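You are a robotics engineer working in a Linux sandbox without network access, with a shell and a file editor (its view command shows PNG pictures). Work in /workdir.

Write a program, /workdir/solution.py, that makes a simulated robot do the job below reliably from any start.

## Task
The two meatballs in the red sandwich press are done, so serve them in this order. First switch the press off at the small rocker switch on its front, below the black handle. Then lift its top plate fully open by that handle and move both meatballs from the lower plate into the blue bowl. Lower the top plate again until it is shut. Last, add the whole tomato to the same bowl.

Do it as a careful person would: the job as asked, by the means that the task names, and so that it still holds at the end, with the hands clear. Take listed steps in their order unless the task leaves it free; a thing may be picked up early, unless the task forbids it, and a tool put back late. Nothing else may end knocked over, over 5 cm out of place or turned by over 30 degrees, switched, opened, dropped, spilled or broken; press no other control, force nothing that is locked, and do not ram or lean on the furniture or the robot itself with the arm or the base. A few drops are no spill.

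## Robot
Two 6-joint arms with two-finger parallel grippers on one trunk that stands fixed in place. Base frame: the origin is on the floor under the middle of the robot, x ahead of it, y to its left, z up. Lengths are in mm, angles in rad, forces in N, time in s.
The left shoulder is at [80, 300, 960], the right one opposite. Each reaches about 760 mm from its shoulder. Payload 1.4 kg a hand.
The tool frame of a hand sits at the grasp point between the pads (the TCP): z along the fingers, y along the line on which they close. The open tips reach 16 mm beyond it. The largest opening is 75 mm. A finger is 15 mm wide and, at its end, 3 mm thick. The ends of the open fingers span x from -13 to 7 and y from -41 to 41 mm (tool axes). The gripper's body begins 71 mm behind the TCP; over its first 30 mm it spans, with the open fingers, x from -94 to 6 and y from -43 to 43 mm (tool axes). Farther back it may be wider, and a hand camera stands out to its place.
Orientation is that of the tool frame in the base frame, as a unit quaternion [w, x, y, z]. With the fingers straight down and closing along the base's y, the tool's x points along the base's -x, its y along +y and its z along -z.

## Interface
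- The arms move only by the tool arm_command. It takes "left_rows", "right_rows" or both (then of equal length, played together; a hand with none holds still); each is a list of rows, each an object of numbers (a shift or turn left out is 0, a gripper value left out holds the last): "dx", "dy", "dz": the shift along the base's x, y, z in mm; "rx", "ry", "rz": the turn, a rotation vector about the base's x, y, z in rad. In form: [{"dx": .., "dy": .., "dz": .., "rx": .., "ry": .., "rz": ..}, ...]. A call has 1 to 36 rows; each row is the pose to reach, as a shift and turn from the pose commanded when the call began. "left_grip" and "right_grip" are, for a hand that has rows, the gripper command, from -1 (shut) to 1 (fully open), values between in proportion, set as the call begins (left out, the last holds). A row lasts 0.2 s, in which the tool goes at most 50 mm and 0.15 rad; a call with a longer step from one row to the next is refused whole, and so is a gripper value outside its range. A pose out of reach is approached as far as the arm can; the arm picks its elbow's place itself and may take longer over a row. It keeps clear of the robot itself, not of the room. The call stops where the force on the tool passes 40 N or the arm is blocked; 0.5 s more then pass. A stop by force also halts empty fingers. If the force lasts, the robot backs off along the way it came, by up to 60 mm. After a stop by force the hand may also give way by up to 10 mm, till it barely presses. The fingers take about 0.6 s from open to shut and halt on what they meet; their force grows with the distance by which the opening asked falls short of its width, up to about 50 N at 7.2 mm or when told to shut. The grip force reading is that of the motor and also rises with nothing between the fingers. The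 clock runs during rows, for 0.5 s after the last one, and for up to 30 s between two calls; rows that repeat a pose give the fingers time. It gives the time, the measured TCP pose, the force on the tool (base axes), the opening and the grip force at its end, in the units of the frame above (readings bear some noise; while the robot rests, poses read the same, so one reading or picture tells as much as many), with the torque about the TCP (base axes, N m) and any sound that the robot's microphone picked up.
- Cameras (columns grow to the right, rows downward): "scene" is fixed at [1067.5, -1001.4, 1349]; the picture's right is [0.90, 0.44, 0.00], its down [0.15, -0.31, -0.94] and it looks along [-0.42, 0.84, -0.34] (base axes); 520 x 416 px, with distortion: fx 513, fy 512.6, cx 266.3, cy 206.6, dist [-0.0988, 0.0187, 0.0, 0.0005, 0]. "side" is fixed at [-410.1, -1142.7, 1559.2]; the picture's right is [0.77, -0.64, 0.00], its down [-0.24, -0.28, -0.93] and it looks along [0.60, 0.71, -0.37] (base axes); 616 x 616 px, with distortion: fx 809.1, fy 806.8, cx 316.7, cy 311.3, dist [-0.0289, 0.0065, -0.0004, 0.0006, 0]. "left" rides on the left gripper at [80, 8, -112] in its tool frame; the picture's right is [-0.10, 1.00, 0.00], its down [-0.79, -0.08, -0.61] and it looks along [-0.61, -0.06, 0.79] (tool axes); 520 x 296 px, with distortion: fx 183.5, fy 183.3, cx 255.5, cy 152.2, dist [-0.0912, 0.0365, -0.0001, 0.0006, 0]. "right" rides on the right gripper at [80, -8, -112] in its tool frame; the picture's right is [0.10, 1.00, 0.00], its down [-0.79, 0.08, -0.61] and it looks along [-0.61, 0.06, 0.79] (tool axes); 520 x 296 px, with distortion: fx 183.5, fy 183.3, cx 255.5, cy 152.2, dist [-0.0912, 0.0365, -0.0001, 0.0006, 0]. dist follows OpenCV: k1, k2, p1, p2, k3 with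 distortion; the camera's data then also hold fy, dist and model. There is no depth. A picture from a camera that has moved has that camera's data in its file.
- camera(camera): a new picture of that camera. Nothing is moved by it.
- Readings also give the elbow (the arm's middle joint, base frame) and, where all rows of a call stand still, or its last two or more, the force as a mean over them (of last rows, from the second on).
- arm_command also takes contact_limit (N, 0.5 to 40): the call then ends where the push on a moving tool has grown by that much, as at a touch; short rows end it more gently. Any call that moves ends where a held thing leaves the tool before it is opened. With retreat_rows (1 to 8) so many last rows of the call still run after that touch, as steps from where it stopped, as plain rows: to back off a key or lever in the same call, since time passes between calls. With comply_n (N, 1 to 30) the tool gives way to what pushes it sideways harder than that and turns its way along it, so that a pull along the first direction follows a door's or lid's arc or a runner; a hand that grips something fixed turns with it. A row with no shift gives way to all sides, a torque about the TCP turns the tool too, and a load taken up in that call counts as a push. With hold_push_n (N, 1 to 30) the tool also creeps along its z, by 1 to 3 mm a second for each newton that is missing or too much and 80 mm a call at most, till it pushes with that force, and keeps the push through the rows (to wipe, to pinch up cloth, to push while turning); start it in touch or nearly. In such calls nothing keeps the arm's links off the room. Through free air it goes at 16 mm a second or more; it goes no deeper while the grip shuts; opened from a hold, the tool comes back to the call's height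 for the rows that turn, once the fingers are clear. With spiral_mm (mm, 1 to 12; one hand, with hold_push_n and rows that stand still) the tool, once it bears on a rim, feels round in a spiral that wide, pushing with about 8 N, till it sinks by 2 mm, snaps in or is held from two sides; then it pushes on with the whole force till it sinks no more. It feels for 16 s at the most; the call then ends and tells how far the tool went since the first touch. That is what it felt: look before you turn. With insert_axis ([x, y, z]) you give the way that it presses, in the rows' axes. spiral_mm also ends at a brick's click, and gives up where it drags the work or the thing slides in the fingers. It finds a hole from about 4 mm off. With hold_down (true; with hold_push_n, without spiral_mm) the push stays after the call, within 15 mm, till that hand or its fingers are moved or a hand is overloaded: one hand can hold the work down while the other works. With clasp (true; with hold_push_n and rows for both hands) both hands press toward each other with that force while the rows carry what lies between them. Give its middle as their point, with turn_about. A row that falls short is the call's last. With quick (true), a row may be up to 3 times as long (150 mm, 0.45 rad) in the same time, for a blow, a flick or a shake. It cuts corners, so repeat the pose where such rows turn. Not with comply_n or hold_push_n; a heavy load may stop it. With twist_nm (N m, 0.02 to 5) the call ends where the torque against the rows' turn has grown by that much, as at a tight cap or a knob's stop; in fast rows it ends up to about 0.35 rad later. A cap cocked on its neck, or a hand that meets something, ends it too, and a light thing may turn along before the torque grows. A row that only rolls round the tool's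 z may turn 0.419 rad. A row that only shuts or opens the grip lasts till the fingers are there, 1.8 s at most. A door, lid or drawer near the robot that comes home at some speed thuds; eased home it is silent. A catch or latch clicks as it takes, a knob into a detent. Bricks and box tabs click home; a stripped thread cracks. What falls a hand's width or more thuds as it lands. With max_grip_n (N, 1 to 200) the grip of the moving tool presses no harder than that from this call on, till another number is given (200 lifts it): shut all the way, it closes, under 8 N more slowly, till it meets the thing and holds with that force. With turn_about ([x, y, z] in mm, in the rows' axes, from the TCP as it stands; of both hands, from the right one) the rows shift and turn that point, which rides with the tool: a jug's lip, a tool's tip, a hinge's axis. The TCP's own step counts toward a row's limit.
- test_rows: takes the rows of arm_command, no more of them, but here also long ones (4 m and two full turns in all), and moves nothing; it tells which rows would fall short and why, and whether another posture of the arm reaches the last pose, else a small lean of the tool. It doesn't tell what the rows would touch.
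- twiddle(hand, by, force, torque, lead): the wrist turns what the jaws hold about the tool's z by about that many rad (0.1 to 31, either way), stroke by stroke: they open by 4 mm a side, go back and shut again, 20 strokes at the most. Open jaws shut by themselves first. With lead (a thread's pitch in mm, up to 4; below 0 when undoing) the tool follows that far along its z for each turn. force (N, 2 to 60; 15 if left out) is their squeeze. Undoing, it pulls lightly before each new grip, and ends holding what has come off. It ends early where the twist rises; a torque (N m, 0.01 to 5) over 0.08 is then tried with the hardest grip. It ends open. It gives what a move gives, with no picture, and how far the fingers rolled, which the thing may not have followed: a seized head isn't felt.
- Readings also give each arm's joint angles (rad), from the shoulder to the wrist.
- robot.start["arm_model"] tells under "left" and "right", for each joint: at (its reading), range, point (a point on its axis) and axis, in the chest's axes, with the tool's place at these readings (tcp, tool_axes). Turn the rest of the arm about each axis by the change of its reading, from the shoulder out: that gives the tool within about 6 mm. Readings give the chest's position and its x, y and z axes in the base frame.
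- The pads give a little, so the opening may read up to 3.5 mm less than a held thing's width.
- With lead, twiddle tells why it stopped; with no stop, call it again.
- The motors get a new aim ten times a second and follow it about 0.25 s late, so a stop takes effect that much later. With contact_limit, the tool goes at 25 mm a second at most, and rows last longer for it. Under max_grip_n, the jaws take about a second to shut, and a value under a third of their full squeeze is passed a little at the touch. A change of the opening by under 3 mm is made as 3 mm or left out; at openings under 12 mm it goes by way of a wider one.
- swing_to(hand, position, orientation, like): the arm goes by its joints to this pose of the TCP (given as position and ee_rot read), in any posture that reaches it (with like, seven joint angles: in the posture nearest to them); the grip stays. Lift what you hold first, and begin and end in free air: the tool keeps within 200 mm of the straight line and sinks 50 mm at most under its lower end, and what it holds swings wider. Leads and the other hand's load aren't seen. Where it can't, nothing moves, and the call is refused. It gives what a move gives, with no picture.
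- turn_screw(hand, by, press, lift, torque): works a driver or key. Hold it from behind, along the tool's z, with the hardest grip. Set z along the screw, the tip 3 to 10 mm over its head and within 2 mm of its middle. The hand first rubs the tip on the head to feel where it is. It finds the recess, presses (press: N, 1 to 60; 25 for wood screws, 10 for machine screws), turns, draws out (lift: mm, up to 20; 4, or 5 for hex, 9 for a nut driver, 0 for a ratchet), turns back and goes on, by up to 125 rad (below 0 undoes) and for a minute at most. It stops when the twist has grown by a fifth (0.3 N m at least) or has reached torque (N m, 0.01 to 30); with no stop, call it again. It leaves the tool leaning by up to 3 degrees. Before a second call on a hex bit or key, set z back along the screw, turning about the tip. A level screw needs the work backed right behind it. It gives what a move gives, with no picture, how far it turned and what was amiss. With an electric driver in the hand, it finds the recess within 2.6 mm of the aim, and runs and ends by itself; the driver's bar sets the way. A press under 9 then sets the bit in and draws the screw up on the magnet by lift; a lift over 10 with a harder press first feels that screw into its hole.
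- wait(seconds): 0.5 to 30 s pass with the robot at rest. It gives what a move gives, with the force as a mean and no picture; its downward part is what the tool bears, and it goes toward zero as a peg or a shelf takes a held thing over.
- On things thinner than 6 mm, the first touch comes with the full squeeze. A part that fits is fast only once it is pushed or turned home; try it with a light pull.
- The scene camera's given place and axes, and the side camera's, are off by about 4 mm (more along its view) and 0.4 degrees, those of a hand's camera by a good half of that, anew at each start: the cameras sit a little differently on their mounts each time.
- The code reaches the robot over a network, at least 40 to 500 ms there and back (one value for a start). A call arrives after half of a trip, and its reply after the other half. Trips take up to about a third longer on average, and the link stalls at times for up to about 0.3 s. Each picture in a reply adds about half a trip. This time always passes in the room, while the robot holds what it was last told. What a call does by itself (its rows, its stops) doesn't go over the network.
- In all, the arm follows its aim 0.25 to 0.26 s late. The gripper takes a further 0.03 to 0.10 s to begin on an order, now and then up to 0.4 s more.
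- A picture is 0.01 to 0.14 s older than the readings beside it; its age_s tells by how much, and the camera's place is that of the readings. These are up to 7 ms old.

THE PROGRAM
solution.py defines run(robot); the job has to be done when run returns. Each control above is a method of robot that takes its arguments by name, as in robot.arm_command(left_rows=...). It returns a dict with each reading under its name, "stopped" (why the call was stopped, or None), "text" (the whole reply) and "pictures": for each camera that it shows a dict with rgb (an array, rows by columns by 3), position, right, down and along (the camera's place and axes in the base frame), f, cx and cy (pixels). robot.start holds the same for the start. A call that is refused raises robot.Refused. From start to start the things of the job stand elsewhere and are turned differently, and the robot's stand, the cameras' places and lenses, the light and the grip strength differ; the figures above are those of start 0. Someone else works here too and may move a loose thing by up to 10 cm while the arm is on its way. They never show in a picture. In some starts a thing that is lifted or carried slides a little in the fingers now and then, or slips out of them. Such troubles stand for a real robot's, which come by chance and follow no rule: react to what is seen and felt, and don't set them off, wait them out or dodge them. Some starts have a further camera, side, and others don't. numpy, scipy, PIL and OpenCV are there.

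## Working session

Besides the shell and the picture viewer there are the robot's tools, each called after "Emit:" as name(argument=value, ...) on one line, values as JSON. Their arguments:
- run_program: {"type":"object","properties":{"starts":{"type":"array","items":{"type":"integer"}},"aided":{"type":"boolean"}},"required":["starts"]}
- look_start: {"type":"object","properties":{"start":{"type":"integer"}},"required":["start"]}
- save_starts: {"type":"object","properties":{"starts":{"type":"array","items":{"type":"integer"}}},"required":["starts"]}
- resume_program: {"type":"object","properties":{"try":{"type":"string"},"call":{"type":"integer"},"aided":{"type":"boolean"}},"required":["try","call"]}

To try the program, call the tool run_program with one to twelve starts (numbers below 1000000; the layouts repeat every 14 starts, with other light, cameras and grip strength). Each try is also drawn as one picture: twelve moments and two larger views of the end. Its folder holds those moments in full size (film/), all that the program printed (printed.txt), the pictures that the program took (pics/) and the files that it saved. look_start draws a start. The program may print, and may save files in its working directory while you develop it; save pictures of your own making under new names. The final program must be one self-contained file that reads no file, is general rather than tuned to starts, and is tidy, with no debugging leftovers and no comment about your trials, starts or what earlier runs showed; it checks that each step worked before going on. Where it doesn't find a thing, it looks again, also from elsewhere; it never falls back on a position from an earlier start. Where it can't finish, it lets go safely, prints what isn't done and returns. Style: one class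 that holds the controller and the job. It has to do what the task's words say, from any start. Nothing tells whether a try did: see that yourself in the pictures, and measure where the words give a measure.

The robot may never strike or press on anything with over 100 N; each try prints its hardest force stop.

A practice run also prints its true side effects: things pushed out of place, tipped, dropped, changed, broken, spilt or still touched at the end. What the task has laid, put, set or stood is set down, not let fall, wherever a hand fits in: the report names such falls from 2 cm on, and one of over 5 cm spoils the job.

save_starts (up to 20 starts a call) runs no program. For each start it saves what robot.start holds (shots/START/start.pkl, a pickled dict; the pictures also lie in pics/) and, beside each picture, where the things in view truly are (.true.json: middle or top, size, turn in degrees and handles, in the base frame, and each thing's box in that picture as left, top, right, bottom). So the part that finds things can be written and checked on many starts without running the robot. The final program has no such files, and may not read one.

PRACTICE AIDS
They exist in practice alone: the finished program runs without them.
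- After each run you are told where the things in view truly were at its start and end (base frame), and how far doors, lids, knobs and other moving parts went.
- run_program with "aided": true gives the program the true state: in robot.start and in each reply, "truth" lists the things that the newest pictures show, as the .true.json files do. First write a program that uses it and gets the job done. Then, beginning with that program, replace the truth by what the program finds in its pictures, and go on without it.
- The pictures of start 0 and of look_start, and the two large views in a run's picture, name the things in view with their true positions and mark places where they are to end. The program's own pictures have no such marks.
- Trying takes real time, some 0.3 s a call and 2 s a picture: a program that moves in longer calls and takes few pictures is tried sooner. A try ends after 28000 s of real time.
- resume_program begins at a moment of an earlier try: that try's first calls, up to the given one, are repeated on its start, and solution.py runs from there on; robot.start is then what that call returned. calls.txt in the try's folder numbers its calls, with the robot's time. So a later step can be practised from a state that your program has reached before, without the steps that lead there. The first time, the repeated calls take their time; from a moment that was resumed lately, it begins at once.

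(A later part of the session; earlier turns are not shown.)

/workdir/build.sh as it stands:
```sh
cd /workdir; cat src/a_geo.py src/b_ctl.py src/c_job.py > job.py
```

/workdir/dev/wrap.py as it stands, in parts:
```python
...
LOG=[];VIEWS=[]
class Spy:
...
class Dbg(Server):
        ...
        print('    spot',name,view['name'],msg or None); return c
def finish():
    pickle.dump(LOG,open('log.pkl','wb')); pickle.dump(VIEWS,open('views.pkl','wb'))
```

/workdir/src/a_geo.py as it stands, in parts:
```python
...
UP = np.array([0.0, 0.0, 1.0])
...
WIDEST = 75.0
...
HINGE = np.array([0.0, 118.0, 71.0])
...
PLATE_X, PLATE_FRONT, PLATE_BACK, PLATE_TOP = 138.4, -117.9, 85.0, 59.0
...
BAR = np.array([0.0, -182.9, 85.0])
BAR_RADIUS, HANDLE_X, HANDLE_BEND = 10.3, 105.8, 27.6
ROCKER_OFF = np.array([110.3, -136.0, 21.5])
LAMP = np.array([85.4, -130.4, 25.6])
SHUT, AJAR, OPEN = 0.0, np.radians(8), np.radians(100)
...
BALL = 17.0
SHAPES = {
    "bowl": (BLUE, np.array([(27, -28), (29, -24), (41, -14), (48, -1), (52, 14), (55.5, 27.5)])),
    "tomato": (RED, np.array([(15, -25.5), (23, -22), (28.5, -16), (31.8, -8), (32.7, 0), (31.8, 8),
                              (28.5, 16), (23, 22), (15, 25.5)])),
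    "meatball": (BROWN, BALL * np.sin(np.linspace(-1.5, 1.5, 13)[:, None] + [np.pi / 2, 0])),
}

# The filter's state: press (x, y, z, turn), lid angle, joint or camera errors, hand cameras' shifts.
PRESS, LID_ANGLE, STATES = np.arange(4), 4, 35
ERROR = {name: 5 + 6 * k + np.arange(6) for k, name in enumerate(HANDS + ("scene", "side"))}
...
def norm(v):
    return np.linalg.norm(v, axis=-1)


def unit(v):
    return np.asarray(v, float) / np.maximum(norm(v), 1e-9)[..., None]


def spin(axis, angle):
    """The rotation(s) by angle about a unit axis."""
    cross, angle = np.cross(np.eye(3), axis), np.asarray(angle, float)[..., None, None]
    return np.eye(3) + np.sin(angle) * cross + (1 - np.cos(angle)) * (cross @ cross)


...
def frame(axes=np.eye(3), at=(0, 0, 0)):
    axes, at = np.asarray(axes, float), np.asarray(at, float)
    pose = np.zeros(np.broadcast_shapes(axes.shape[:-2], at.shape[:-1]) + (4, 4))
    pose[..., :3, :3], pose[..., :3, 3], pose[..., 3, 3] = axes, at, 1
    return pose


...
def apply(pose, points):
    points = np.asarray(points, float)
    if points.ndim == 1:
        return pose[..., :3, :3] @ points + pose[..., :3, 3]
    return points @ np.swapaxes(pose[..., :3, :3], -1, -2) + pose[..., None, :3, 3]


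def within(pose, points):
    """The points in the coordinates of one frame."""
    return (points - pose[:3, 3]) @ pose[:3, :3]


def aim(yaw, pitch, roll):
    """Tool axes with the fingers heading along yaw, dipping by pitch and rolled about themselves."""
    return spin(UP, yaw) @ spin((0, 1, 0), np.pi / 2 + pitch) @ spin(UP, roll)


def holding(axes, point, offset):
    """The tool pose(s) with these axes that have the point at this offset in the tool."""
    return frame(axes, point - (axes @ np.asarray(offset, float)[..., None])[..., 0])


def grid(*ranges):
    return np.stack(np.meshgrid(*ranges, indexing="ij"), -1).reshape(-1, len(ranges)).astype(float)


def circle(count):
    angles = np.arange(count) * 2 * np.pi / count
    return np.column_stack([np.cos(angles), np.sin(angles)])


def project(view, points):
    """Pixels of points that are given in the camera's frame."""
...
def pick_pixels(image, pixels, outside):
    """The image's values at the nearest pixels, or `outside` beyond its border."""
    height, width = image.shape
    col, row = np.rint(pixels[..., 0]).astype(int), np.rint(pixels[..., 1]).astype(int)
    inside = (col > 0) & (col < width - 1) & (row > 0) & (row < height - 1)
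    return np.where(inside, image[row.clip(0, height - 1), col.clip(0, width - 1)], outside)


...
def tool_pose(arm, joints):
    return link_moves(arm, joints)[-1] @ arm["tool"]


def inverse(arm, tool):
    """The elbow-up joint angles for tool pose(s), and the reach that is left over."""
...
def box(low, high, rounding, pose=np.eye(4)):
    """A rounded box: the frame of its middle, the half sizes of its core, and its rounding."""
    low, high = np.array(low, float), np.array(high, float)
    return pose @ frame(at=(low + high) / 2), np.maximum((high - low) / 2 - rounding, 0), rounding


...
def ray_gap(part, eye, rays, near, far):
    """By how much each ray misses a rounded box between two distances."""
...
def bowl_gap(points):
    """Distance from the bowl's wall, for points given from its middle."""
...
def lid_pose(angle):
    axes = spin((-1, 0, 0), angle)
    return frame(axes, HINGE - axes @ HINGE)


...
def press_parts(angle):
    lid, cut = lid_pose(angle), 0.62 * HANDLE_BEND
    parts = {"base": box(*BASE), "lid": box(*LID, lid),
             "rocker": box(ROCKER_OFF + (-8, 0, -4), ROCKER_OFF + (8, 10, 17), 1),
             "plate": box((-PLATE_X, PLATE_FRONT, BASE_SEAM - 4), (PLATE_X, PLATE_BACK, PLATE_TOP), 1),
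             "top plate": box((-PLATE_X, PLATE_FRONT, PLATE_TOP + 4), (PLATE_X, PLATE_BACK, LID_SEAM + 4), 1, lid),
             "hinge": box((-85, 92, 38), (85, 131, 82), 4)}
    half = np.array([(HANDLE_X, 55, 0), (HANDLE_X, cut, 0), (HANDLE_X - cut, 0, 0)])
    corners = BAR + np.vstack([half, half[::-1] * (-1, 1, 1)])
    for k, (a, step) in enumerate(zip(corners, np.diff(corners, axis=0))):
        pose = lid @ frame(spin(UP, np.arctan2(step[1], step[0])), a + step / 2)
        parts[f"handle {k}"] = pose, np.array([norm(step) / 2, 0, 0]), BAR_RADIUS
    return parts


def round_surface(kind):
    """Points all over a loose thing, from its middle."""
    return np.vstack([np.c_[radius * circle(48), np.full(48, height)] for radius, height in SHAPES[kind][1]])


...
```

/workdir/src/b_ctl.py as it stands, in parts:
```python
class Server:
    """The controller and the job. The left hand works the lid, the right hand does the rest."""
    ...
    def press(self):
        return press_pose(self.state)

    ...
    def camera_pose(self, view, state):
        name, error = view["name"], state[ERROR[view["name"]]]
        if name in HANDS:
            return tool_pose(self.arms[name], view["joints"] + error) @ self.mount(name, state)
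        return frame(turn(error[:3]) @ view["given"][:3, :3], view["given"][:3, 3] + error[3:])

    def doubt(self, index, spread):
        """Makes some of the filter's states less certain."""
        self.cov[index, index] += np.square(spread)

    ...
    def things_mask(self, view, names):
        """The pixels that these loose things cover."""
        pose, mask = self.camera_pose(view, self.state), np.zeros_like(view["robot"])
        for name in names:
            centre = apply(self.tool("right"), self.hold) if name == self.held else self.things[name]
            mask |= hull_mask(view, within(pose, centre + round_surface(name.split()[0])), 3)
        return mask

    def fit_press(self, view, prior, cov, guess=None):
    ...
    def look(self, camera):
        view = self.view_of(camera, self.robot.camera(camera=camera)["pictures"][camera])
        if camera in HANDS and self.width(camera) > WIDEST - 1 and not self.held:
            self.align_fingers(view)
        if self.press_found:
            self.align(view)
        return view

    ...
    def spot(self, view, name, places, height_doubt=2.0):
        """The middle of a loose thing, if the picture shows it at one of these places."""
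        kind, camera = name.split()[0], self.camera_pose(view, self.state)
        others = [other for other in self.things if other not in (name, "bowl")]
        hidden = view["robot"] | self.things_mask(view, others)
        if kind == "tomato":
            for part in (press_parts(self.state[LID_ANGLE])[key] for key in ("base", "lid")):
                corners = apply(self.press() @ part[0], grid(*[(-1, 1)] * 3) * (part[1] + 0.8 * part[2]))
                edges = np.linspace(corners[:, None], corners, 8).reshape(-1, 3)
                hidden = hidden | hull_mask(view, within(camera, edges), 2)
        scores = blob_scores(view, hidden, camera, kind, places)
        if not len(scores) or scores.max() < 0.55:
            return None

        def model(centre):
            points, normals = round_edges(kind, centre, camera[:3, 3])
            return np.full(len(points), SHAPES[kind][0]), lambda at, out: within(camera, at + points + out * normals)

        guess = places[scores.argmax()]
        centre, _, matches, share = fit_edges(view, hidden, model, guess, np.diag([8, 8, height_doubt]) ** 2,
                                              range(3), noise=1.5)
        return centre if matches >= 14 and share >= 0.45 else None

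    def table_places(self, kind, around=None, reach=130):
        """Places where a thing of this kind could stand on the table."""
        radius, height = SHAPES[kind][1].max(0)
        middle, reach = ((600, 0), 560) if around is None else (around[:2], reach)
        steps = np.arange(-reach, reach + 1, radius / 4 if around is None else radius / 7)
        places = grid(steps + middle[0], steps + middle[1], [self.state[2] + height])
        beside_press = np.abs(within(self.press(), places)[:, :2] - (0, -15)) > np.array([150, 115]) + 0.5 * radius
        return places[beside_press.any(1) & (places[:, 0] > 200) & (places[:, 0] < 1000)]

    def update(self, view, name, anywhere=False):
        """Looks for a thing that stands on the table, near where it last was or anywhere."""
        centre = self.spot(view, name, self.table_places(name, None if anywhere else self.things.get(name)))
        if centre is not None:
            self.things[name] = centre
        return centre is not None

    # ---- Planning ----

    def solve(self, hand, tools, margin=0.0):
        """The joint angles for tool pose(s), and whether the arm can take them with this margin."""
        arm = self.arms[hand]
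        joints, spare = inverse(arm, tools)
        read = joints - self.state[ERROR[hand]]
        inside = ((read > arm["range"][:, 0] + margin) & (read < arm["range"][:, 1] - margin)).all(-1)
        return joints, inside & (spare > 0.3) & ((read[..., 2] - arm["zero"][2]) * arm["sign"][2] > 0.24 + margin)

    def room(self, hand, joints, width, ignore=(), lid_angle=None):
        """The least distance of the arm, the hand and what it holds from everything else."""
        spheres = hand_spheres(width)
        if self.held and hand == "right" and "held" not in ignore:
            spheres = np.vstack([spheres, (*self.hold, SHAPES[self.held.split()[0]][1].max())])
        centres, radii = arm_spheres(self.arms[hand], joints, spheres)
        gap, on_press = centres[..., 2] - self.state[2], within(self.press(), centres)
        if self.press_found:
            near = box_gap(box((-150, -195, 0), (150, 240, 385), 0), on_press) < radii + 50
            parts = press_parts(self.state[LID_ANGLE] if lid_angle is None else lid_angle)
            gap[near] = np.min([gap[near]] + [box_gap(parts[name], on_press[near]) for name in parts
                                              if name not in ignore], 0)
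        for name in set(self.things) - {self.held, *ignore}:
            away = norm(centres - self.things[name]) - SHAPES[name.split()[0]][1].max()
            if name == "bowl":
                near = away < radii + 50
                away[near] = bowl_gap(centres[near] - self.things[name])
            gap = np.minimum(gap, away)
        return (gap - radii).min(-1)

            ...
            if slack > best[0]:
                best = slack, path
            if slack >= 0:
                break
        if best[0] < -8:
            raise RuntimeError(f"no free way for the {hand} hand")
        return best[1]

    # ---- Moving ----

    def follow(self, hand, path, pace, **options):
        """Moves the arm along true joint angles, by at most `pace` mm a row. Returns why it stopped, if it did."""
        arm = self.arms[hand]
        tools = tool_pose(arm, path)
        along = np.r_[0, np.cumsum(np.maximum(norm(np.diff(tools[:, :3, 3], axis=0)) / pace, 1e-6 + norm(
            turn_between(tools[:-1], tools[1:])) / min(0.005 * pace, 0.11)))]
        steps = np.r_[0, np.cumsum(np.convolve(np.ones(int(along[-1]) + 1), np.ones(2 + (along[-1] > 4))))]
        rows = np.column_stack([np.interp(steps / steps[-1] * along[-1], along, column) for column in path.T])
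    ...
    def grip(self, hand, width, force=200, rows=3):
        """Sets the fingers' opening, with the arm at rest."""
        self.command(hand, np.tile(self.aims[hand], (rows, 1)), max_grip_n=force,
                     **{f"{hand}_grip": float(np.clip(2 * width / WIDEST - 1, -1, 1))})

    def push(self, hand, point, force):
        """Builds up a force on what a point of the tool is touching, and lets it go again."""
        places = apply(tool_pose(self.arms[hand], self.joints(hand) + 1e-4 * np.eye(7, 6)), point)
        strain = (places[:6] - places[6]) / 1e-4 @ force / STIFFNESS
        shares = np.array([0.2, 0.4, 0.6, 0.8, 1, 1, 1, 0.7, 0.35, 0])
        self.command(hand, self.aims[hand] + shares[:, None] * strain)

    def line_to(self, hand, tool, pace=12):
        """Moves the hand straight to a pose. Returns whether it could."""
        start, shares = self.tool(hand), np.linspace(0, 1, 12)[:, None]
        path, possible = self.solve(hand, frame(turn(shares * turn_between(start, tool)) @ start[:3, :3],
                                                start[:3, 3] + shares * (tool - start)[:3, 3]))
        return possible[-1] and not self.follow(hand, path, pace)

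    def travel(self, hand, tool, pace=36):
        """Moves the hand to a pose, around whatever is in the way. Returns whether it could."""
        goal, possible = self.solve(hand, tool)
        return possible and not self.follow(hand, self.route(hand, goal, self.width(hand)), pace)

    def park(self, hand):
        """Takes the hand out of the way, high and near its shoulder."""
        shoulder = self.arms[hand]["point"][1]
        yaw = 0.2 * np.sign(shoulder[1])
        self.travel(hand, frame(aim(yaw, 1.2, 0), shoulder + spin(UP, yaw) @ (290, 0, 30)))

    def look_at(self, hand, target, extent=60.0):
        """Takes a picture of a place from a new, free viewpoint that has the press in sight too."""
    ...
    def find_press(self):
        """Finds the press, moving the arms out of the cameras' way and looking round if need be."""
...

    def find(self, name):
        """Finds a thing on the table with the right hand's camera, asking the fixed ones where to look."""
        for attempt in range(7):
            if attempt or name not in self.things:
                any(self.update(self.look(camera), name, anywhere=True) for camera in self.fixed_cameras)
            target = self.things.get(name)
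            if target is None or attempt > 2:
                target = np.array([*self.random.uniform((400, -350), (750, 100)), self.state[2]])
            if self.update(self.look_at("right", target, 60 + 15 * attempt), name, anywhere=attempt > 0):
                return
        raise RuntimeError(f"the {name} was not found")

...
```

```bash
cd /workdir; python - <<'E'
import re
a=open('src/a_geo.py').read()
a=a.replace("""ROCKER_OFF = np.array([110.3, -136.0, 21.5])
""","""ROCKER = np.array([110.3, -138.2, 20.5])  # the face of the rocker's lower half, which switches off
""")
a=a.replace("box(ROCKER_OFF + (-8, 0, -4), ROCKER_OFF + (8, 10, 17), 1)","box(ROCKER + (-8, 0, -4), ROCKER + (8, 10, 17), 1)")
a=a.replace("""
# The filter's state""","""MEATBALLS = ("meatball 1", "meatball 2")
# How each is taken: the fingers' opening, their force, and where in the tool its middle is to be.
GRASPS = {"meatball": (54.0, 4.0, np.array([-2.5, 0, 6])), "tomato": (WIDEST, 5.5, np.array([-4.0, 0, 2]))}

# The filter's state""")
a=a.replace('''def round_surface(kind):
    """Points all over a loose thing, from its middle."""
    return np.vstack([np.c_[radius * circle(48), np.full(48, height)] for radius, height in SHAPES[kind][1]])
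''','''def kind_of(name):
    return name.split()[0]


def size_of(name):
    """A loose thing's radius and half height."""
    return SHAPES[kind_of(name)][1].max(0)


def round_surface(name):
    """Points all over a loose thing, from its middle."""
    return np.vstack([np.c_[radius * circle(48), np.full(48, height)] for radius, height in SHAPES[kind_of(name)][1]])
''')
open('src/a_geo.py','w').write(a)

b=open('src/b_ctl.py').read()
b=b.replace("round_surface(name.split()[0])","round_surface(name)")
b=b.replace("kind, camera = name.split()[0], self","kind, camera = kind_of(name), self")
b=b.replace("(*self.hold, SHAPES[self.held.split()[0]][1].max())","(*self.hold, size_of(self.held)[0])")
b=b.replace("SHAPES[name.split()[0]][1].max()","size_of(name)[0]")
i=b.index("    def table_places"); k=b.index("    # ---- Planning")
b=b[:i]+'''    def resting_height(self, name, places):
        """How high the middle of a thing lies at these places, on the table, the plate or what the bowl holds."""
        radius, height = size_of(name)
        heights = np.full(len(places), self.state[2] + height)
        if name == "bowl":
            return heights
        x, y, _ = within(self.press(), places).T
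        heights[(np.abs(x) < PLATE_X) & (y > PLATE_FRONT) & (y < PLATE_BACK)] += PLATE_TOP
        if "bowl" in self.things:
            out = norm((places - self.things["bowl"])[:, :2])
            steps = grid(np.arange(0, 50, 2), np.arange(60, -24, -1))
            gaps = bowl_gap(np.insert(steps, 1, 0, 1) + (0, 0, radius - height)).reshape(25, -1)
            lowest = 60 - (gaps < radius).argmax(1)
            heights[out < 48] = self.things["bowl"][2] + np.interp(out[out < 48], np.arange(0, 50, 2), lowest)
        for other in set(self.served()) - {name}:
            apart = norm((places - self.things[other])[:, :2]) / (radius + BALL)
            over = self.things[other][2] + (height + BALL) * np.sqrt(np.maximum(1 - apart ** 2, 0))
            heights = np.where(apart < 0.85, np.maximum(heights, over), heights)
        return heights

    def resting_places(self, name, around, reach):
        """The places near a point where a thing could lie."""
        radius = size_of(name)[0]
        steps = np.arange(-reach, reach + 1, radius / (7 if reach < 200 else 4))
        places = grid(steps + around[0], steps + around[1], [0])
        beyond = (np.abs(within(self.press(), places)[:, :2] - (0, -15)) - (150, 115)).max(1)
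        places = places[(beyond > 0.5 * radius) | (beyond < -15) & (name in MEATBALLS)]
        places[:, 2] = self.resting_height(name, places)
        return places

    def in_bowl(self, point):
        return "bowl" in self.things and norm((point - self.things["bowl"])[:2]) < 45

    def served(self):
        """The things that were last seen in the bowl."""
        return [name for name, at in self.things.items() if name not in ("bowl", self.held) and self.in_bowl(at)]

    def update(self, view, name, around=None, reaches=(14, 130)):
        """Looks for a thing ever farther around a point, or its last place. Returns whether it was seen."""
        around = self.things.get(name) if around is None else around
        for reach in reaches:
            centre = self.spot(view, name, self.resting_places(name, around, reach))
            if centre is not None:
                for content in self.served() if name == "bowl" else ():
                    self.things[content] = self.things[content] + centre - self.things[name]
                self.things[name] = centre
                return True
        return False

    def update_anywhere(self, view, name):
        return self.update(view, name, (600, 0), [500])

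'''+b[k:]
i=b.index("    def find(self, name)")
b=b[:i]+'''    def check_press(self):
        """Measures the lid's angle afresh, and looks for the press again if it is not where it was."""
        for camera in self.fixed_cameras:
            view, cov = self.look(camera), self.cov.copy()
            cov[LID_ANGLE], cov[:, LID_ANGLE] = 0, 0
            cov[LID_ANGLE, LID_ANGLE] = 0.1 ** 2
            fits = [self.fit_press(view, np.where(np.arange(STATES) == LID_ANGLE, angle, self.state), cov)
                    for angle in np.linspace(SHUT, OPEN, 9)]
            state, cov, matches, share = max(fits, key=lambda fit: fit[2] * fit[3])
            if matches >= 60 and share >= 0.6:
                self.state, self.cov = state, cov
                return
        self.find_press()

    def find(self, name):
        """Finds a thing with the right hand's camera, asking the fixed ones where to look. Returns that picture."""
        for attempt in range(8):
            if attempt or name not in self.things:
                any(self.update_anywhere(self.look(camera), name) for camera in self.fixed_cameras)
            target = self.things.get(name)
            if target is None or attempt > 2:
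                target = np.array([*self.random.uniform((400, -350), (750, 150)), self.state[2]])
            view = self.look_at("right", target, 60 + 15 * attempt)
            if name in self.things and self.update(view, name) or attempt and self.update_anywhere(view, name):
                return view
        raise RuntimeError(f"the {name} was not found")

    def survey(self):
        self.find_press()
        views = [self.look(camera) for camera in self.fixed_cameras]
        for name in ("bowl", "tomato"):
            any(self.update_anywhere(view, name) for view in views)
        self.look_at("right", apply(self.press(), (80, -100, 40)), 110)
        for name in ("bowl", "tomato"):
            self.find(name)

'''
b=b.replace('''    # ---- Moving ----
''','''    def search(self, low, high, merit):
        """The parameters within bounds that have the most merit, and that merit: a narrowing random search."""
        samples = self.random.uniform(low, high, (1500, len(low)))
        for spread in (0.12, 0.06, 0.03, 0.015, 0):
            merits = merit(samples)
            best = samples[np.argsort(-merits)[:10]]
            steps = spread * np.subtract(high, low) * self.random.normal(size=(200, len(low)))
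            samples = np.vstack([best, np.clip(np.tile(best, (20, 1)) + steps, low, high)])
        return best[0], merits.max()

    def room_at(self, tools, width, ignore):
        """The room that the right arm has at these tool poses; far below nothing where it can't take them."""
        joints, possible = self.solve("right", tools, 0.07)
        room = np.full(len(tools), -1000.0)
        room[possible] = self.room("right", joints[possible], width, ignore)
        return room

    # ---- Moving ----
''')
b=b.replace('''    def push(self, hand, point, force):''','''    def nudge(self, hand, shift):
        """Shifts the hand's aim a little, whatever it is touching."""
        arm = self.arms[hand]
        self.command(hand, inverse(arm, frame(at=[shift]) @ tool_pose(arm, self.aims[hand]))[0])

    def push(self, hand, point, force):''')
b=b.replace("yaw = 0.2 * np.sign(shoulder[1])","yaw = 0.4 * np.sign(shoulder[1])")
b=b.replace('''        self.command(hand, np.tile(self.aims[hand], (rows, 1)), max_grip_n=force,
                     **{f"{hand}_grip": float(np.clip(2 * width / WIDEST - 1, -1, 1))})
''','''        self.command(hand, np.tile(self.aims[hand], (rows, 1)), max_grip_n=force,
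                     **{f"{hand}_grip": float(np.clip(2 * width / WIDEST - 1, -1, 1))})

    def release(self, hand, width):
        """Lets go of what a hand holds. The robot then aims the arm where it stands."""
        self.grip(hand, width)
        self.aims[hand] = self.angles[hand]
        self.held, self.on_handle = None, False
''')
open('src/b_ctl.py','w').write(b)
E
cat > src/c_job.py <<'E'
    # ---- The switch ----

    def leading_tip(self, axes):
        """The point of the shut fingertips that is nearest the press's front, in the tool frame."""
        corners = grid((-8, 7), (-3, 3), [0])
        weights = np.exp(self.press()[:3, 1] @ axes @ corners.T)
        return weights @ corners / weights.sum(-1, keepdims=True) + (0, 0, 16)

    def switch_pose(self, axes, gap):
        """The pose(s) with the fingertips this far before the rocker: level with it when near, above it when far."""
        level = min(gap, 14)
        point = apply(self.press(), ROCKER + (0, -level, 3)) - (gap - level) * axes[..., 2]
        return holding(axes, point, self.leading_tip(axes))

    def plan_switch(self):
        """The tool axes that meet the rocker as squarely as the things around it allow."""
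        square = (self.state[3] + np.pi / 2, 0, 0)

        def merit(options):
            poses = [self.switch_pose(aim(*(options + square).T), gap) for gap in (0, 14, 40, 70)]
            room = np.min([self.room_at(pose, 0, ("base", "rocker")) for pose in poses], 0)
            return 0.5 * np.minimum(room, 14) - 4 * options[:, 0] ** 2 - 6 * options[:, 1] ** 2

        option, best = self.search((-0.8, 0.25, -2), (0.8, 1.05, 2), merit)
        if best < -5:
            raise RuntimeError("there is no way to the switch")
        return aim(*(option + square))

    def lamp_lit(self):
        """Whether the pilot lamp beside the switch shines, from a picture that has it in plain sight."""
        for attempt in range(6):
            view = self.look_at("right", apply(self.press(), LAMP), 30) if attempt else self.look("right")
            camera = np.linalg.inv(self.press()) @ self.camera_pose(view, self.state)
            patch = LAMP + grid(np.arange(-4, 4.1, 0.5), [0], np.arange(-4, 4.1, 0.5))
            eye, pixels = camera[:3, 3], project(view, within(camera, patch))
            hidden = pick_pixels(view["robot"] | self.things_mask(view, self.things), pixels, True).any()
            handle = [part for name, part in press_parts(self.state[LID_ANGLE]).items() if "handle" in name]
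            hidden |= any(ray_gap(part, eye, unit(patch - eye), 0, norm(patch - eye)).min() < 0 for part in handle)
            if view["aligned"] and not hidden and unit(LAMP - eye)[1] > 0.4:
                return pick_pixels(view["rgb"].min(2), pixels, 0).max() > 150
        raise RuntimeError("the lamp of the press can't be seen")

    def press_rocker(self, axes, height, force):
        """Brings the fingertips onto the rocker, this high over the middle of its lower half, and pushes."""
        for gap in (30, 14, 5):
            if not self.look("right")["aligned"] and gap > 14:
                return
            self.line_to("right", self.switch_pose(axes, gap))
        self.look("right")
        inward, tip = self.press()[:3, 1], self.leading_tip(axes)
        for _ in range(8):
            # The soft arm slides down the rocker as it advances, and rises as it closes a gap by pushing.
            _, depth, above = within(self.press(), apply(self.tool("right"), tip)) - ROCKER
            excess = above + 1.4 * max(-depth, 0) - height
            if excess < 1.2:
                break
            self.nudge("right", np.clip(0.5 * excess, 0.8, 3) * inward)
        self.push("right", tip, force * unit(inward - 0.15 * UP))
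        self.line_to("right", self.switch_pose(axes, 14))

    def switch_off(self):
        for height, force in ((0, 5), (0, 8), (2, 8), (-2, 8), (1, 12), (-1, 12), (3, 12), (-3, 12)):
            axes = self.plan_switch()
            self.grip("right", 0, 20)
            if self.travel("right", self.switch_pose(axes, 70)):
                self.press_rocker(axes, height, force)
            self.line_to("right", self.switch_pose(axes, 70))
            self.check_press()
            if not self.lamp_lit():
                self.grip("right", WIDEST)
                return
            self.find("tomato")
        raise RuntimeError("the lamp of the press is still lit")

    # ---- The lid ----

    def handle_pose(self, plan, angle, depth):
        """The pose(s) of the left hand at a lid angle, with the bar this deep between the fingers."""
        along, yaw, roll, pitch_shut, pitch_open = np.asarray(plan).T
        pitch = pitch_shut + (pitch_open - pitch_shut) * angle / OPEN
        axes = self.press()[:3, :3] @ spin((-1, 0, 0), pitch) @ aim(np.pi / 2 + yaw, 0, roll)
        bar = apply(self.press() @ lid_pose(angle), BAR) + np.multiply.outer(along, self.press()[:3, 0])
        return holding(axes, bar, (-8, 0, -depth))

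    def plan_lid(self):
        """Where and how to hold the bar so that it turns in the fingers as little as the reach allows."""
        plans = grid((-60, -30, 0, 30), *(np.radians(degrees) for degrees in (
            (-24, -16, -8, 0, 8, 16, 24), (-90, 90), np.arange(0, 51, 5), np.arange(-10, 61, 5))))
        poses = [(angle, 12) for angle in np.linspace(SHUT - 0.04, OPEN + 0.04, 7)] + [(SHUT, -45), (OPEN, -45)]
        for angle, depth in poses:
            plans = plans[self.solve("left", self.handle_pose(plans, angle, depth), 0.1)[1]]
        plans = plans[np.argsort(plans[:, 3] - plans[:, 4] + 2 * plans[:, 1] ** 2)]
        for batch in np.array_split(plans, len(plans) // 60 + 1):
            for angle, depth in poses:
                joints = self.solve("left", self.handle_pose(batch, angle, depth))[0]
                batch = batch[self.room("left", joints, 50, lid_angle=angle) > 7]
            if len(batch):
                return batch[0]
        raise RuntimeError("the handle is out of reach")

    def take_handle(self, plan, depth):
        """Grips the bar with the left hand. Returns whether it has it."""
        self.grip("left", WIDEST)
        if not self.travel("left", self.handle_pose(plan, self.state[LID_ANGLE], -45)):
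            return False
        for step in (-18, depth):
            if not (self.look("left")["aligned"]
                    and self.line_to("left", self.handle_pose(plan, self.state[LID_ANGLE], step))):
                return False
        self.grip("left", 30)
        self.grip("left", 0, 15, 4)
        self.on_handle = True
        return self.has_handle()

    def has_handle(self):
        return abs(self.width("left") - 2 * BAR_RADIUS) < 7

    def swing_lid(self, plan, depth, goal, pace):
        """Takes the bar along its arc to a lid angle. Returns whether the hand still has it."""
        tools = [self.handle_pose(plan, angle, depth) for angle in np.linspace(self.lid_aim, goal, 10)]
        stopped = self.follow("left", self.solve("left", np.array(tools))[0], pace)
        bar = within(self.press(), apply(self.tool("left"), (-8, 0, -depth - 4))) - HINGE
        self.lid_aim = goal
        self.state[LID_ANGLE] = np.clip(np.arctan2(bar[2], -bar[1]) - np.arctan2(*((BAR - HINGE)[:0:-1] * (1, -1))), SHUT, OPEN)
        self.doubt(LID_ANGLE, 0.05)
        self.look(self.fixed_cameras[0])
        return not stopped and self.has_handle()

    def leave_handle(self):
        """Opens the left hand and draws it straight back from the bar."""
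        self.release("left", 55)
        self.line_to("left", self.tool("left") @ frame(at=(0, 0, -65)))
        self.grip("left", WIDEST)

    def set_lid(self, goal):
        """Swings the lid to one of its ends by the handle, and eases it in."""
        way = 1 if goal == OPEN else -1
        self.park("right")
        for _ in range(4):
            plan, depth = self.plan_lid(), 7 + 3 * way
            self.look_at("left", apply(self.press() @ lid_pose(self.state[LID_ANGLE]), BAR), 100)
            if self.take_handle(plan, depth):
                self.lid_aim = self.state[LID_ANGLE]
                for short, pace in ((75, 14), (45, 14), (14, 14), (-2, 4)):
                    angle = goal - way * np.radians(short)
                    if way * (angle - self.lid_aim) > 0 and not self.swing_lid(plan, depth, angle, pace):
                        break
            self.leave_handle()
            self.check_press()
            self.look_at("left", apply(self.press() @ lid_pose(self.state[LID_ANGLE]), (0, -100, 90)), 130)
            if way * (goal - self.state[LID_ANGLE]) < np.radians(1.2):
                self.park("left")
                return
        raise RuntimeError(f"the top plate stands at {np.degrees(self.state[LID_ANGLE]):.0f} degrees")

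    # ---- The food ----

    @staticmethod
    def backed(tools, distance):
        """Tool pose(s) drawn back along the fingers and upward."""
        return frame(at=distance * unit(UP - tools[..., :3, 2])) @ tools

    def heading_to(self, point):
        return np.arctan2(*(point - self.arms["right"]["point"][0])[1::-1])

    def plan_pick(self, name):
        """The tool axes that take a thing from as steeply above as there is room for, with the fingers level."""
        opening, _, offset = GRASPS[kind_of(name)]
        heading = self.heading_to(self.things[name])

        def axes_of(options):
            return aim(heading + options[..., 0], options[..., 1], options[..., 2])

        def merit(options):
            tools = holding(axes_of(options), self.things[name], offset)
            room = np.min([self.room_at(self.backed(tools, back), opening, [name]) - 0.05 * back for back in (0, 30, 75)], 0)
            return (np.minimum(room, 4) + 0.1 * np.minimum(room, 12) - 12 * np.abs(tools[:, 2, 1])
                    - 2 * (options[:, 1] - 1.15) ** 2 - 0.5 * options[:, 0] ** 2 - 0.3 * options[:, 2] ** 2)

        option, best = self.search((-1.2, 0.3, -1.8), (1.2, np.pi / 2, 1.8), merit)
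        if best < -8:
            raise RuntimeError(f"the {kind_of(name)} is out of reach")
        return axes_of(option)

    def approach(self, name, pose_for, backs):
        """Comes up to a pose at a thing step by step, looking before each. False if it has been moved or is not seen."""
        planned = self.things[name]
        if not self.travel("right", self.backed(pose_for(planned), backs[0])):
            return False
        for back in (*backs[1:], 0, 0, 0):
            if not self.update(self.look("right"), name) or norm(self.things[name] - planned) > 15:
                return False
            goal = pose_for(self.things[name])
            if norm((goal - self.tool("right"))[:3, 3]) < 3.2:
                return True
            if not self.line_to("right", self.backed(goal, back)):
                return False
        return True

    def has_held(self):
        return abs(self.width("right") - 2 * size_of(self.held)[0]) < 9

    def rise(self, distance=70):
        """Draws the right hand back and up from where it has been working."""
        tool = self.tool("right")
        any(self.line_to("right", self.backed(tool, share * distance)) for share in (1, 0.6, 0.3))

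    def pick(self, name):
        """Takes a thing in the right hand. Returns whether it has it."""
        opening, force, offset = GRASPS[kind_of(name)]
        axes = self.plan_pick(name)
        self.grip("right", opening)
        if self.approach(name, lambda at: holding(axes, at, offset), (75, 40, 16)):
            self.held, self.hold = name, within(self.tool("right"), self.things[name]) * (1, 0, 1)
            self.grip("right", 0, force, 8)
            if not self.has_held():
                self.release("right", opening)
        self.rise()
        return self.held is not None

    def plan_place(self):
        """The pose, from the bowl's middle, that sets the held thing down as low in the bowl as the hand gets."""
        bowl, width = self.things["bowl"], self.width("right") + 8
        heading, ignore = self.heading_to(bowl), ["held", *self.served()]

        def tools_of(options):
            places = bowl + options[:, 3:] * (1, 1, 0)
            places[:, 2] = self.resting_height(self.held, places) + options[:, 5]
            return holding(aim(heading + options[:, 0], options[:, 1], options[:, 2]), places, self.hold), places

        def merit(options):
            tools, places = tools_of(options)
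            room = np.min([self.room_at(self.backed(tools, back), width, ignore) for back in (0, 20, 60)], 0)
            return (3 * np.minimum(room, 4) + 0.2 * np.minimum(room, 10) - places[:, 2] + bowl[2] - 0.3 * options[:, 5]
                    - 15 * np.abs(tools[:, 2, 1]) - 2 * (options[:, 1] - 1.1) ** 2 - options[:, 0] ** 2 - options[:, 2] ** 2)

        out = 44 - size_of(self.held)[0]
        option, best = self.search((-1, 0.2, -1.6, -out, -out, 0), (1, np.pi / 2, 1.6, out, out, 45), merit)
        if best < -90:
            raise RuntimeError("the bowl is out of reach")
        return frame(at=-bowl) @ tools_of(option[None])[0][0]

    def place(self):
        """Sets the held thing down in the bowl, or notes that it has slipped out of the fingers on the way."""
        name = self.held
        for _ in range(5):
            pose = self.plan_place()
            arrived = self.approach("bowl", lambda at: frame(at=at) @ pose, (60, 25, 10))
            self.things[name] = apply(self.tool("right"), self.hold)
            if not arrived:
                self.grip("right", 0, GRASPS[kind_of(name)][1], 6)
            if arrived or not self.has_held():
                self.release("right", min(2 * size_of(name)[0] + 9, WIDEST))
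                self.rise()
                self.grip("right", WIDEST)
                return
            self.find("bowl")
        raise RuntimeError("the hand did not get to the bowl")

    def find_meatballs(self):
        """Finds both meatballs afresh: in the bowl, on the plate, or wherever else they have got to."""
        last = [self.things.pop(name) for name in MEATBALLS if name in self.things]
        plate = apply(self.press(), (0, -30, PLATE_TOP))
        for attempt, site in enumerate(["bowl"] * bool(last) + ["plate", "bowl", "plate"]):
            view = self.find("bowl") if site == "bowl" else self.look_at("right", plate, 110)
            around, reach = (self.things["bowl"], 42) if site == "bowl" else (plate, 170)
            for name in MEATBALLS:
                if name not in self.things and not self.update(view, name, around, [reach]):
                    break
            else:
                return
        for name in set(MEATBALLS) - set(self.things):
            self.find(name)

    def serve_meatballs(self):
        for _ in range(8):
            self.find_meatballs()
            waiting = [name for name in MEATBALLS if name not in self.served()]
            if not waiting:
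                return
            if self.pick(min(waiting, key=lambda name: norm(self.things[name] - self.things["bowl"]))):
                self.place()
        raise RuntimeError("the meatballs could not be moved")

    def serve_tomato(self):
        for _ in range(6):
            self.find("bowl")
            self.find("tomato")
            if "tomato" in self.served():
                return
            if self.pick("tomato"):
                self.place()
        raise RuntimeError("the tomato could not be moved")

    # ---- The job ----

    def let_go(self):
        """Ends safely: what the hands hold is lowered and let go of, and they are taken out of the way."""
        pass

    def serve(self):
        steps = [("find the press, the bowl and the tomato", self.survey),
                 ("switch the press off", self.switch_off),
                 ("open the top plate", lambda: self.set_lid(OPEN)),
                 ("move the meatballs into the bowl", self.serve_meatballs),
                 ("shut the top plate", lambda: self.set_lid(SHUT)),
                 ("add the tomato to the bowl", self.serve_tomato),
                 ("take the hand clear", lambda: self.park("right"))]
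        for number, (_, step) in enumerate(steps):
            try:
                step()
            except (RuntimeError, self.robot.Refused) as trouble:
                self.let_go()
                print(f"Stopped: {trouble}. Not done: {'; '.join(words for words, _ in steps[number:])}.")
                return
        print("The meatballs and the tomato are in the bowl; the press is off and shut.")


def run(robot):
    Server(robot).serve()
E
sh build.sh
python - <<'E'
s=open('/workdir/dev/wrap.py').read()
s=s.replace("def finish():","""    def plan_pick(s,name):
        a=super().plan_pick(name); print('PLAN pick',name,'z',a[:,2]*100,'y',a[:,1]*100); return a
    def plan_place(s):
        p=super().plan_place(); print('PLAN place z',p[:3,2]*100,'y',p[:3,1]*100,'at',apply(p,s.hold),'hold',s.hold); return p
    def plan_switch(s):
        a=super().plan_switch(); b=s.press()[:3,:3].T@a; print('PLAN switch z',b[:,2]*100,'y',b[:,1]*100); return a
    def search(s,*a):
        t=time.process_time(); r=super().search(*a); print('   search merit',round(r[1],1),f'cpu {time.process_time()-t:.1f}'); return r
    def command(s,hand,aims,**k):
        r=super().command(hand,aims,**k)
        if hand=='right' and s.press_found and s.width('right')<3:
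            T=s.tool('right'); d=within(s.press(),apply(T,s.leading_tip(T[:3,:3])))-ROCKER
            if norm(d)<40: print('      lead-rocker',d,'sw',s.robot.truth.get('sandwich press switch',{}).get('now'))
        return r
    def lamp_lit(s):
        r=super().lamp_lit(); print('LAMP',r,'sw',s.robot.truth.get('sandwich press switch',{}).get('now')); return r
    def let_go(s):
        traceback.print_exc(file=sys.stdout); super().let_go()
def main(robot,fn=None):
    import builtins,io,contextlib
    buf=open('debug.txt','w',buffering=1)
    with contextlib.redirect_stdout(buf):
        try:
            j=Dbg(Spy(robot)); (fn or Dbg.serve)(j)
        except Exception: traceback.print_exc(file=sys.stdout)
        finally: finish()
    buf.close()
    lines=open('debug.txt').read().split('\\n')
    print('\\n'.join(l[:200] for l in lines[-4:]), 'calls',len(LOG))
def finish():""")
open('/workdir/dev/wrap.py','w').write(s)
s=open('/workdir/dev/ov.py').read().replace('ROCKER_OFF','ROCKER'); open('/workdir/dev/ov.py','w').write(s)
E
cat > solution.py <<'E'
import sys; sys.path.insert(0,'/workdir/dev')
from wrap import *
def run(robot):
    main(robot)
E
python -c "import job"
```

```text
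(no output)
```

Emit:
run_program(starts=[4,8], aided=true)

```text
start 4: the program ran to its end; ended at 206 s after 163 calls; force stops 0; side effects: none; picture: runs/006_start4/film.png
truly, at the start (base frame, mm): sandwich press switch middle [530.0, 2.0, 767.0], turned to 7.0 degrees (shut -7.0, open 7.0); sandwich press plate middle [564.0, 160.0, 851.0], turned to 7.4 degrees (shut 0.0, open 100.0); meatball middle [559.0, 64.0, 815.0], turned -28.0 degrees; blue rice bowl middle [588.0, -133.0, 768.0], turned 130.0 degrees; meatball middle [506.0, 136.0, 815.0], turned -168.0 degrees; tomato middle [366.0, -194.0, 766.0], turned 28.0 degrees; sandwich press middle [579.0, 171.0, 774.0], turned -55.0 degrees; sandwich press cord middle [707.0, 331.0, 775.0]; sandwich press plug middle [800.0, 350.0, 754.0], turned -90.0 degrees
truly, at the end (base frame, mm): sandwich press switch middle [530.0, 2.0, 767.0], turned to 7.0 degrees (shut -7.0, open 7.0); sandwich press plate middle [564.0, 160.0, 851.0], turned to 7.4 degrees (shut 0.0, open 100.0); meatball middle [557.0, 63.0, 815.0], turned -29.0 degrees; blue rice bowl middle [588.0, -133.0, 768.0], turned 130.0 degrees; meatball middle [505.0, 136.0, 815.0], turned -168.0 degrees; tomato middle [366.0, -194.0, 766.0], turned 28.0 degrees; sandwich press middle [580.0, 171.0, 774.0], turned -55.0 degrees; sandwich press cord middle [707.0, 331.0, 775.0]; sandwich press plug middle [800.0, 350.0, 754.0], turned -90.0 degrees
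truly, parts that move: sandwich press switch turns from -7 (shut) to 7 (open) degrees: 7 at the start, 7 to 7 on the way, 7 at the end; sandwich press plate turns from 0 (shut) to 100 (open) degrees: 7.4 at the start, 7.4 to 7.4 on the way, 7.4 at the end
    raise RuntimeError("the lamp of the press is still lit")
RuntimeError: the lamp of the press is still lit
Stopped: the lamp of the press is still lit. Not done: switch the press off; open the top plate; move the meatballs into the bowl; shut the top plate; add the tomato to the bowl; take the hand clear.
 calls 164

start 8: the program ran to its end; ended at 242 s after 162 calls; force stops 0; side effects: none; picture: runs/006_start8/film.png
truly, at the start (base frame, mm): sandwich press switch middle [580.0, 2.0, 767.0], turned to 7.0 degrees (shut -7.0, open 7.0); sandwich press plate middle [614.0, 160.0, 852.0], turned to 8.0 degrees (shut 0.0, open 100.0); meatball middle [619.0, 38.0, 815.0], turned -40.0 degrees; blue rice bowl middle [753.0, -168.0, 768.0], turned 130.0 degrees; meatball middle [537.0, 191.0, 815.0], turned -160.0 degrees; tomato middle [552.0, -96.0, 766.0], turned 95.0 degrees; sandwich press middle [629.0, 171.0, 774.0], turned -55.0 degrees; sandwich press cord middle [757.0, 331.0, 775.0]
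truly, at the end (base frame, mm): sandwich press switch middle [580.0, 2.0, 767.0], turned to 7.0 degrees (shut -7.0, open 7.0); sandwich press plate middle [614.0, 160.0, 852.0], turned to 7.9 degrees (shut 0.0, open 100.0); meatball middle [619.0, 38.0, 815.0], turned -40.0 degrees; blue rice bowl middle [753.0, -168.0, 768.0], turned 130.0 degrees; meatball middle [536.0, 190.0, 815.0], turned -161.0 degrees; tomato middle [552.0, -96.0, 766.0], turned 95.0 degrees; sandwich press middle [630.0, 171.0, 774.0], turned -55.0 degrees; sandwich press cord middle [757.0, 331.0, 775.0]
truly, parts that move: sandwich press switch turns from -7 (shut) to 7 (open) degrees: 7 at the start, 7 to 7 on the way, 7 at the end; sandwich press plate turns from 0 (shut) to 100 (open) degrees: 8 at the start, 7.9 to 8 on the way, 7.9 at the end
    raise RuntimeError("the lamp of the press is still lit")
RuntimeError: the lamp of the press is still lit
Stopped: the lamp of the press is still lit. Not done: switch the press off; open the top plate; move the meatballs into the bowl; shut the top plate; add the tomato to the bowl; take the hand clear.
 calls 163
```

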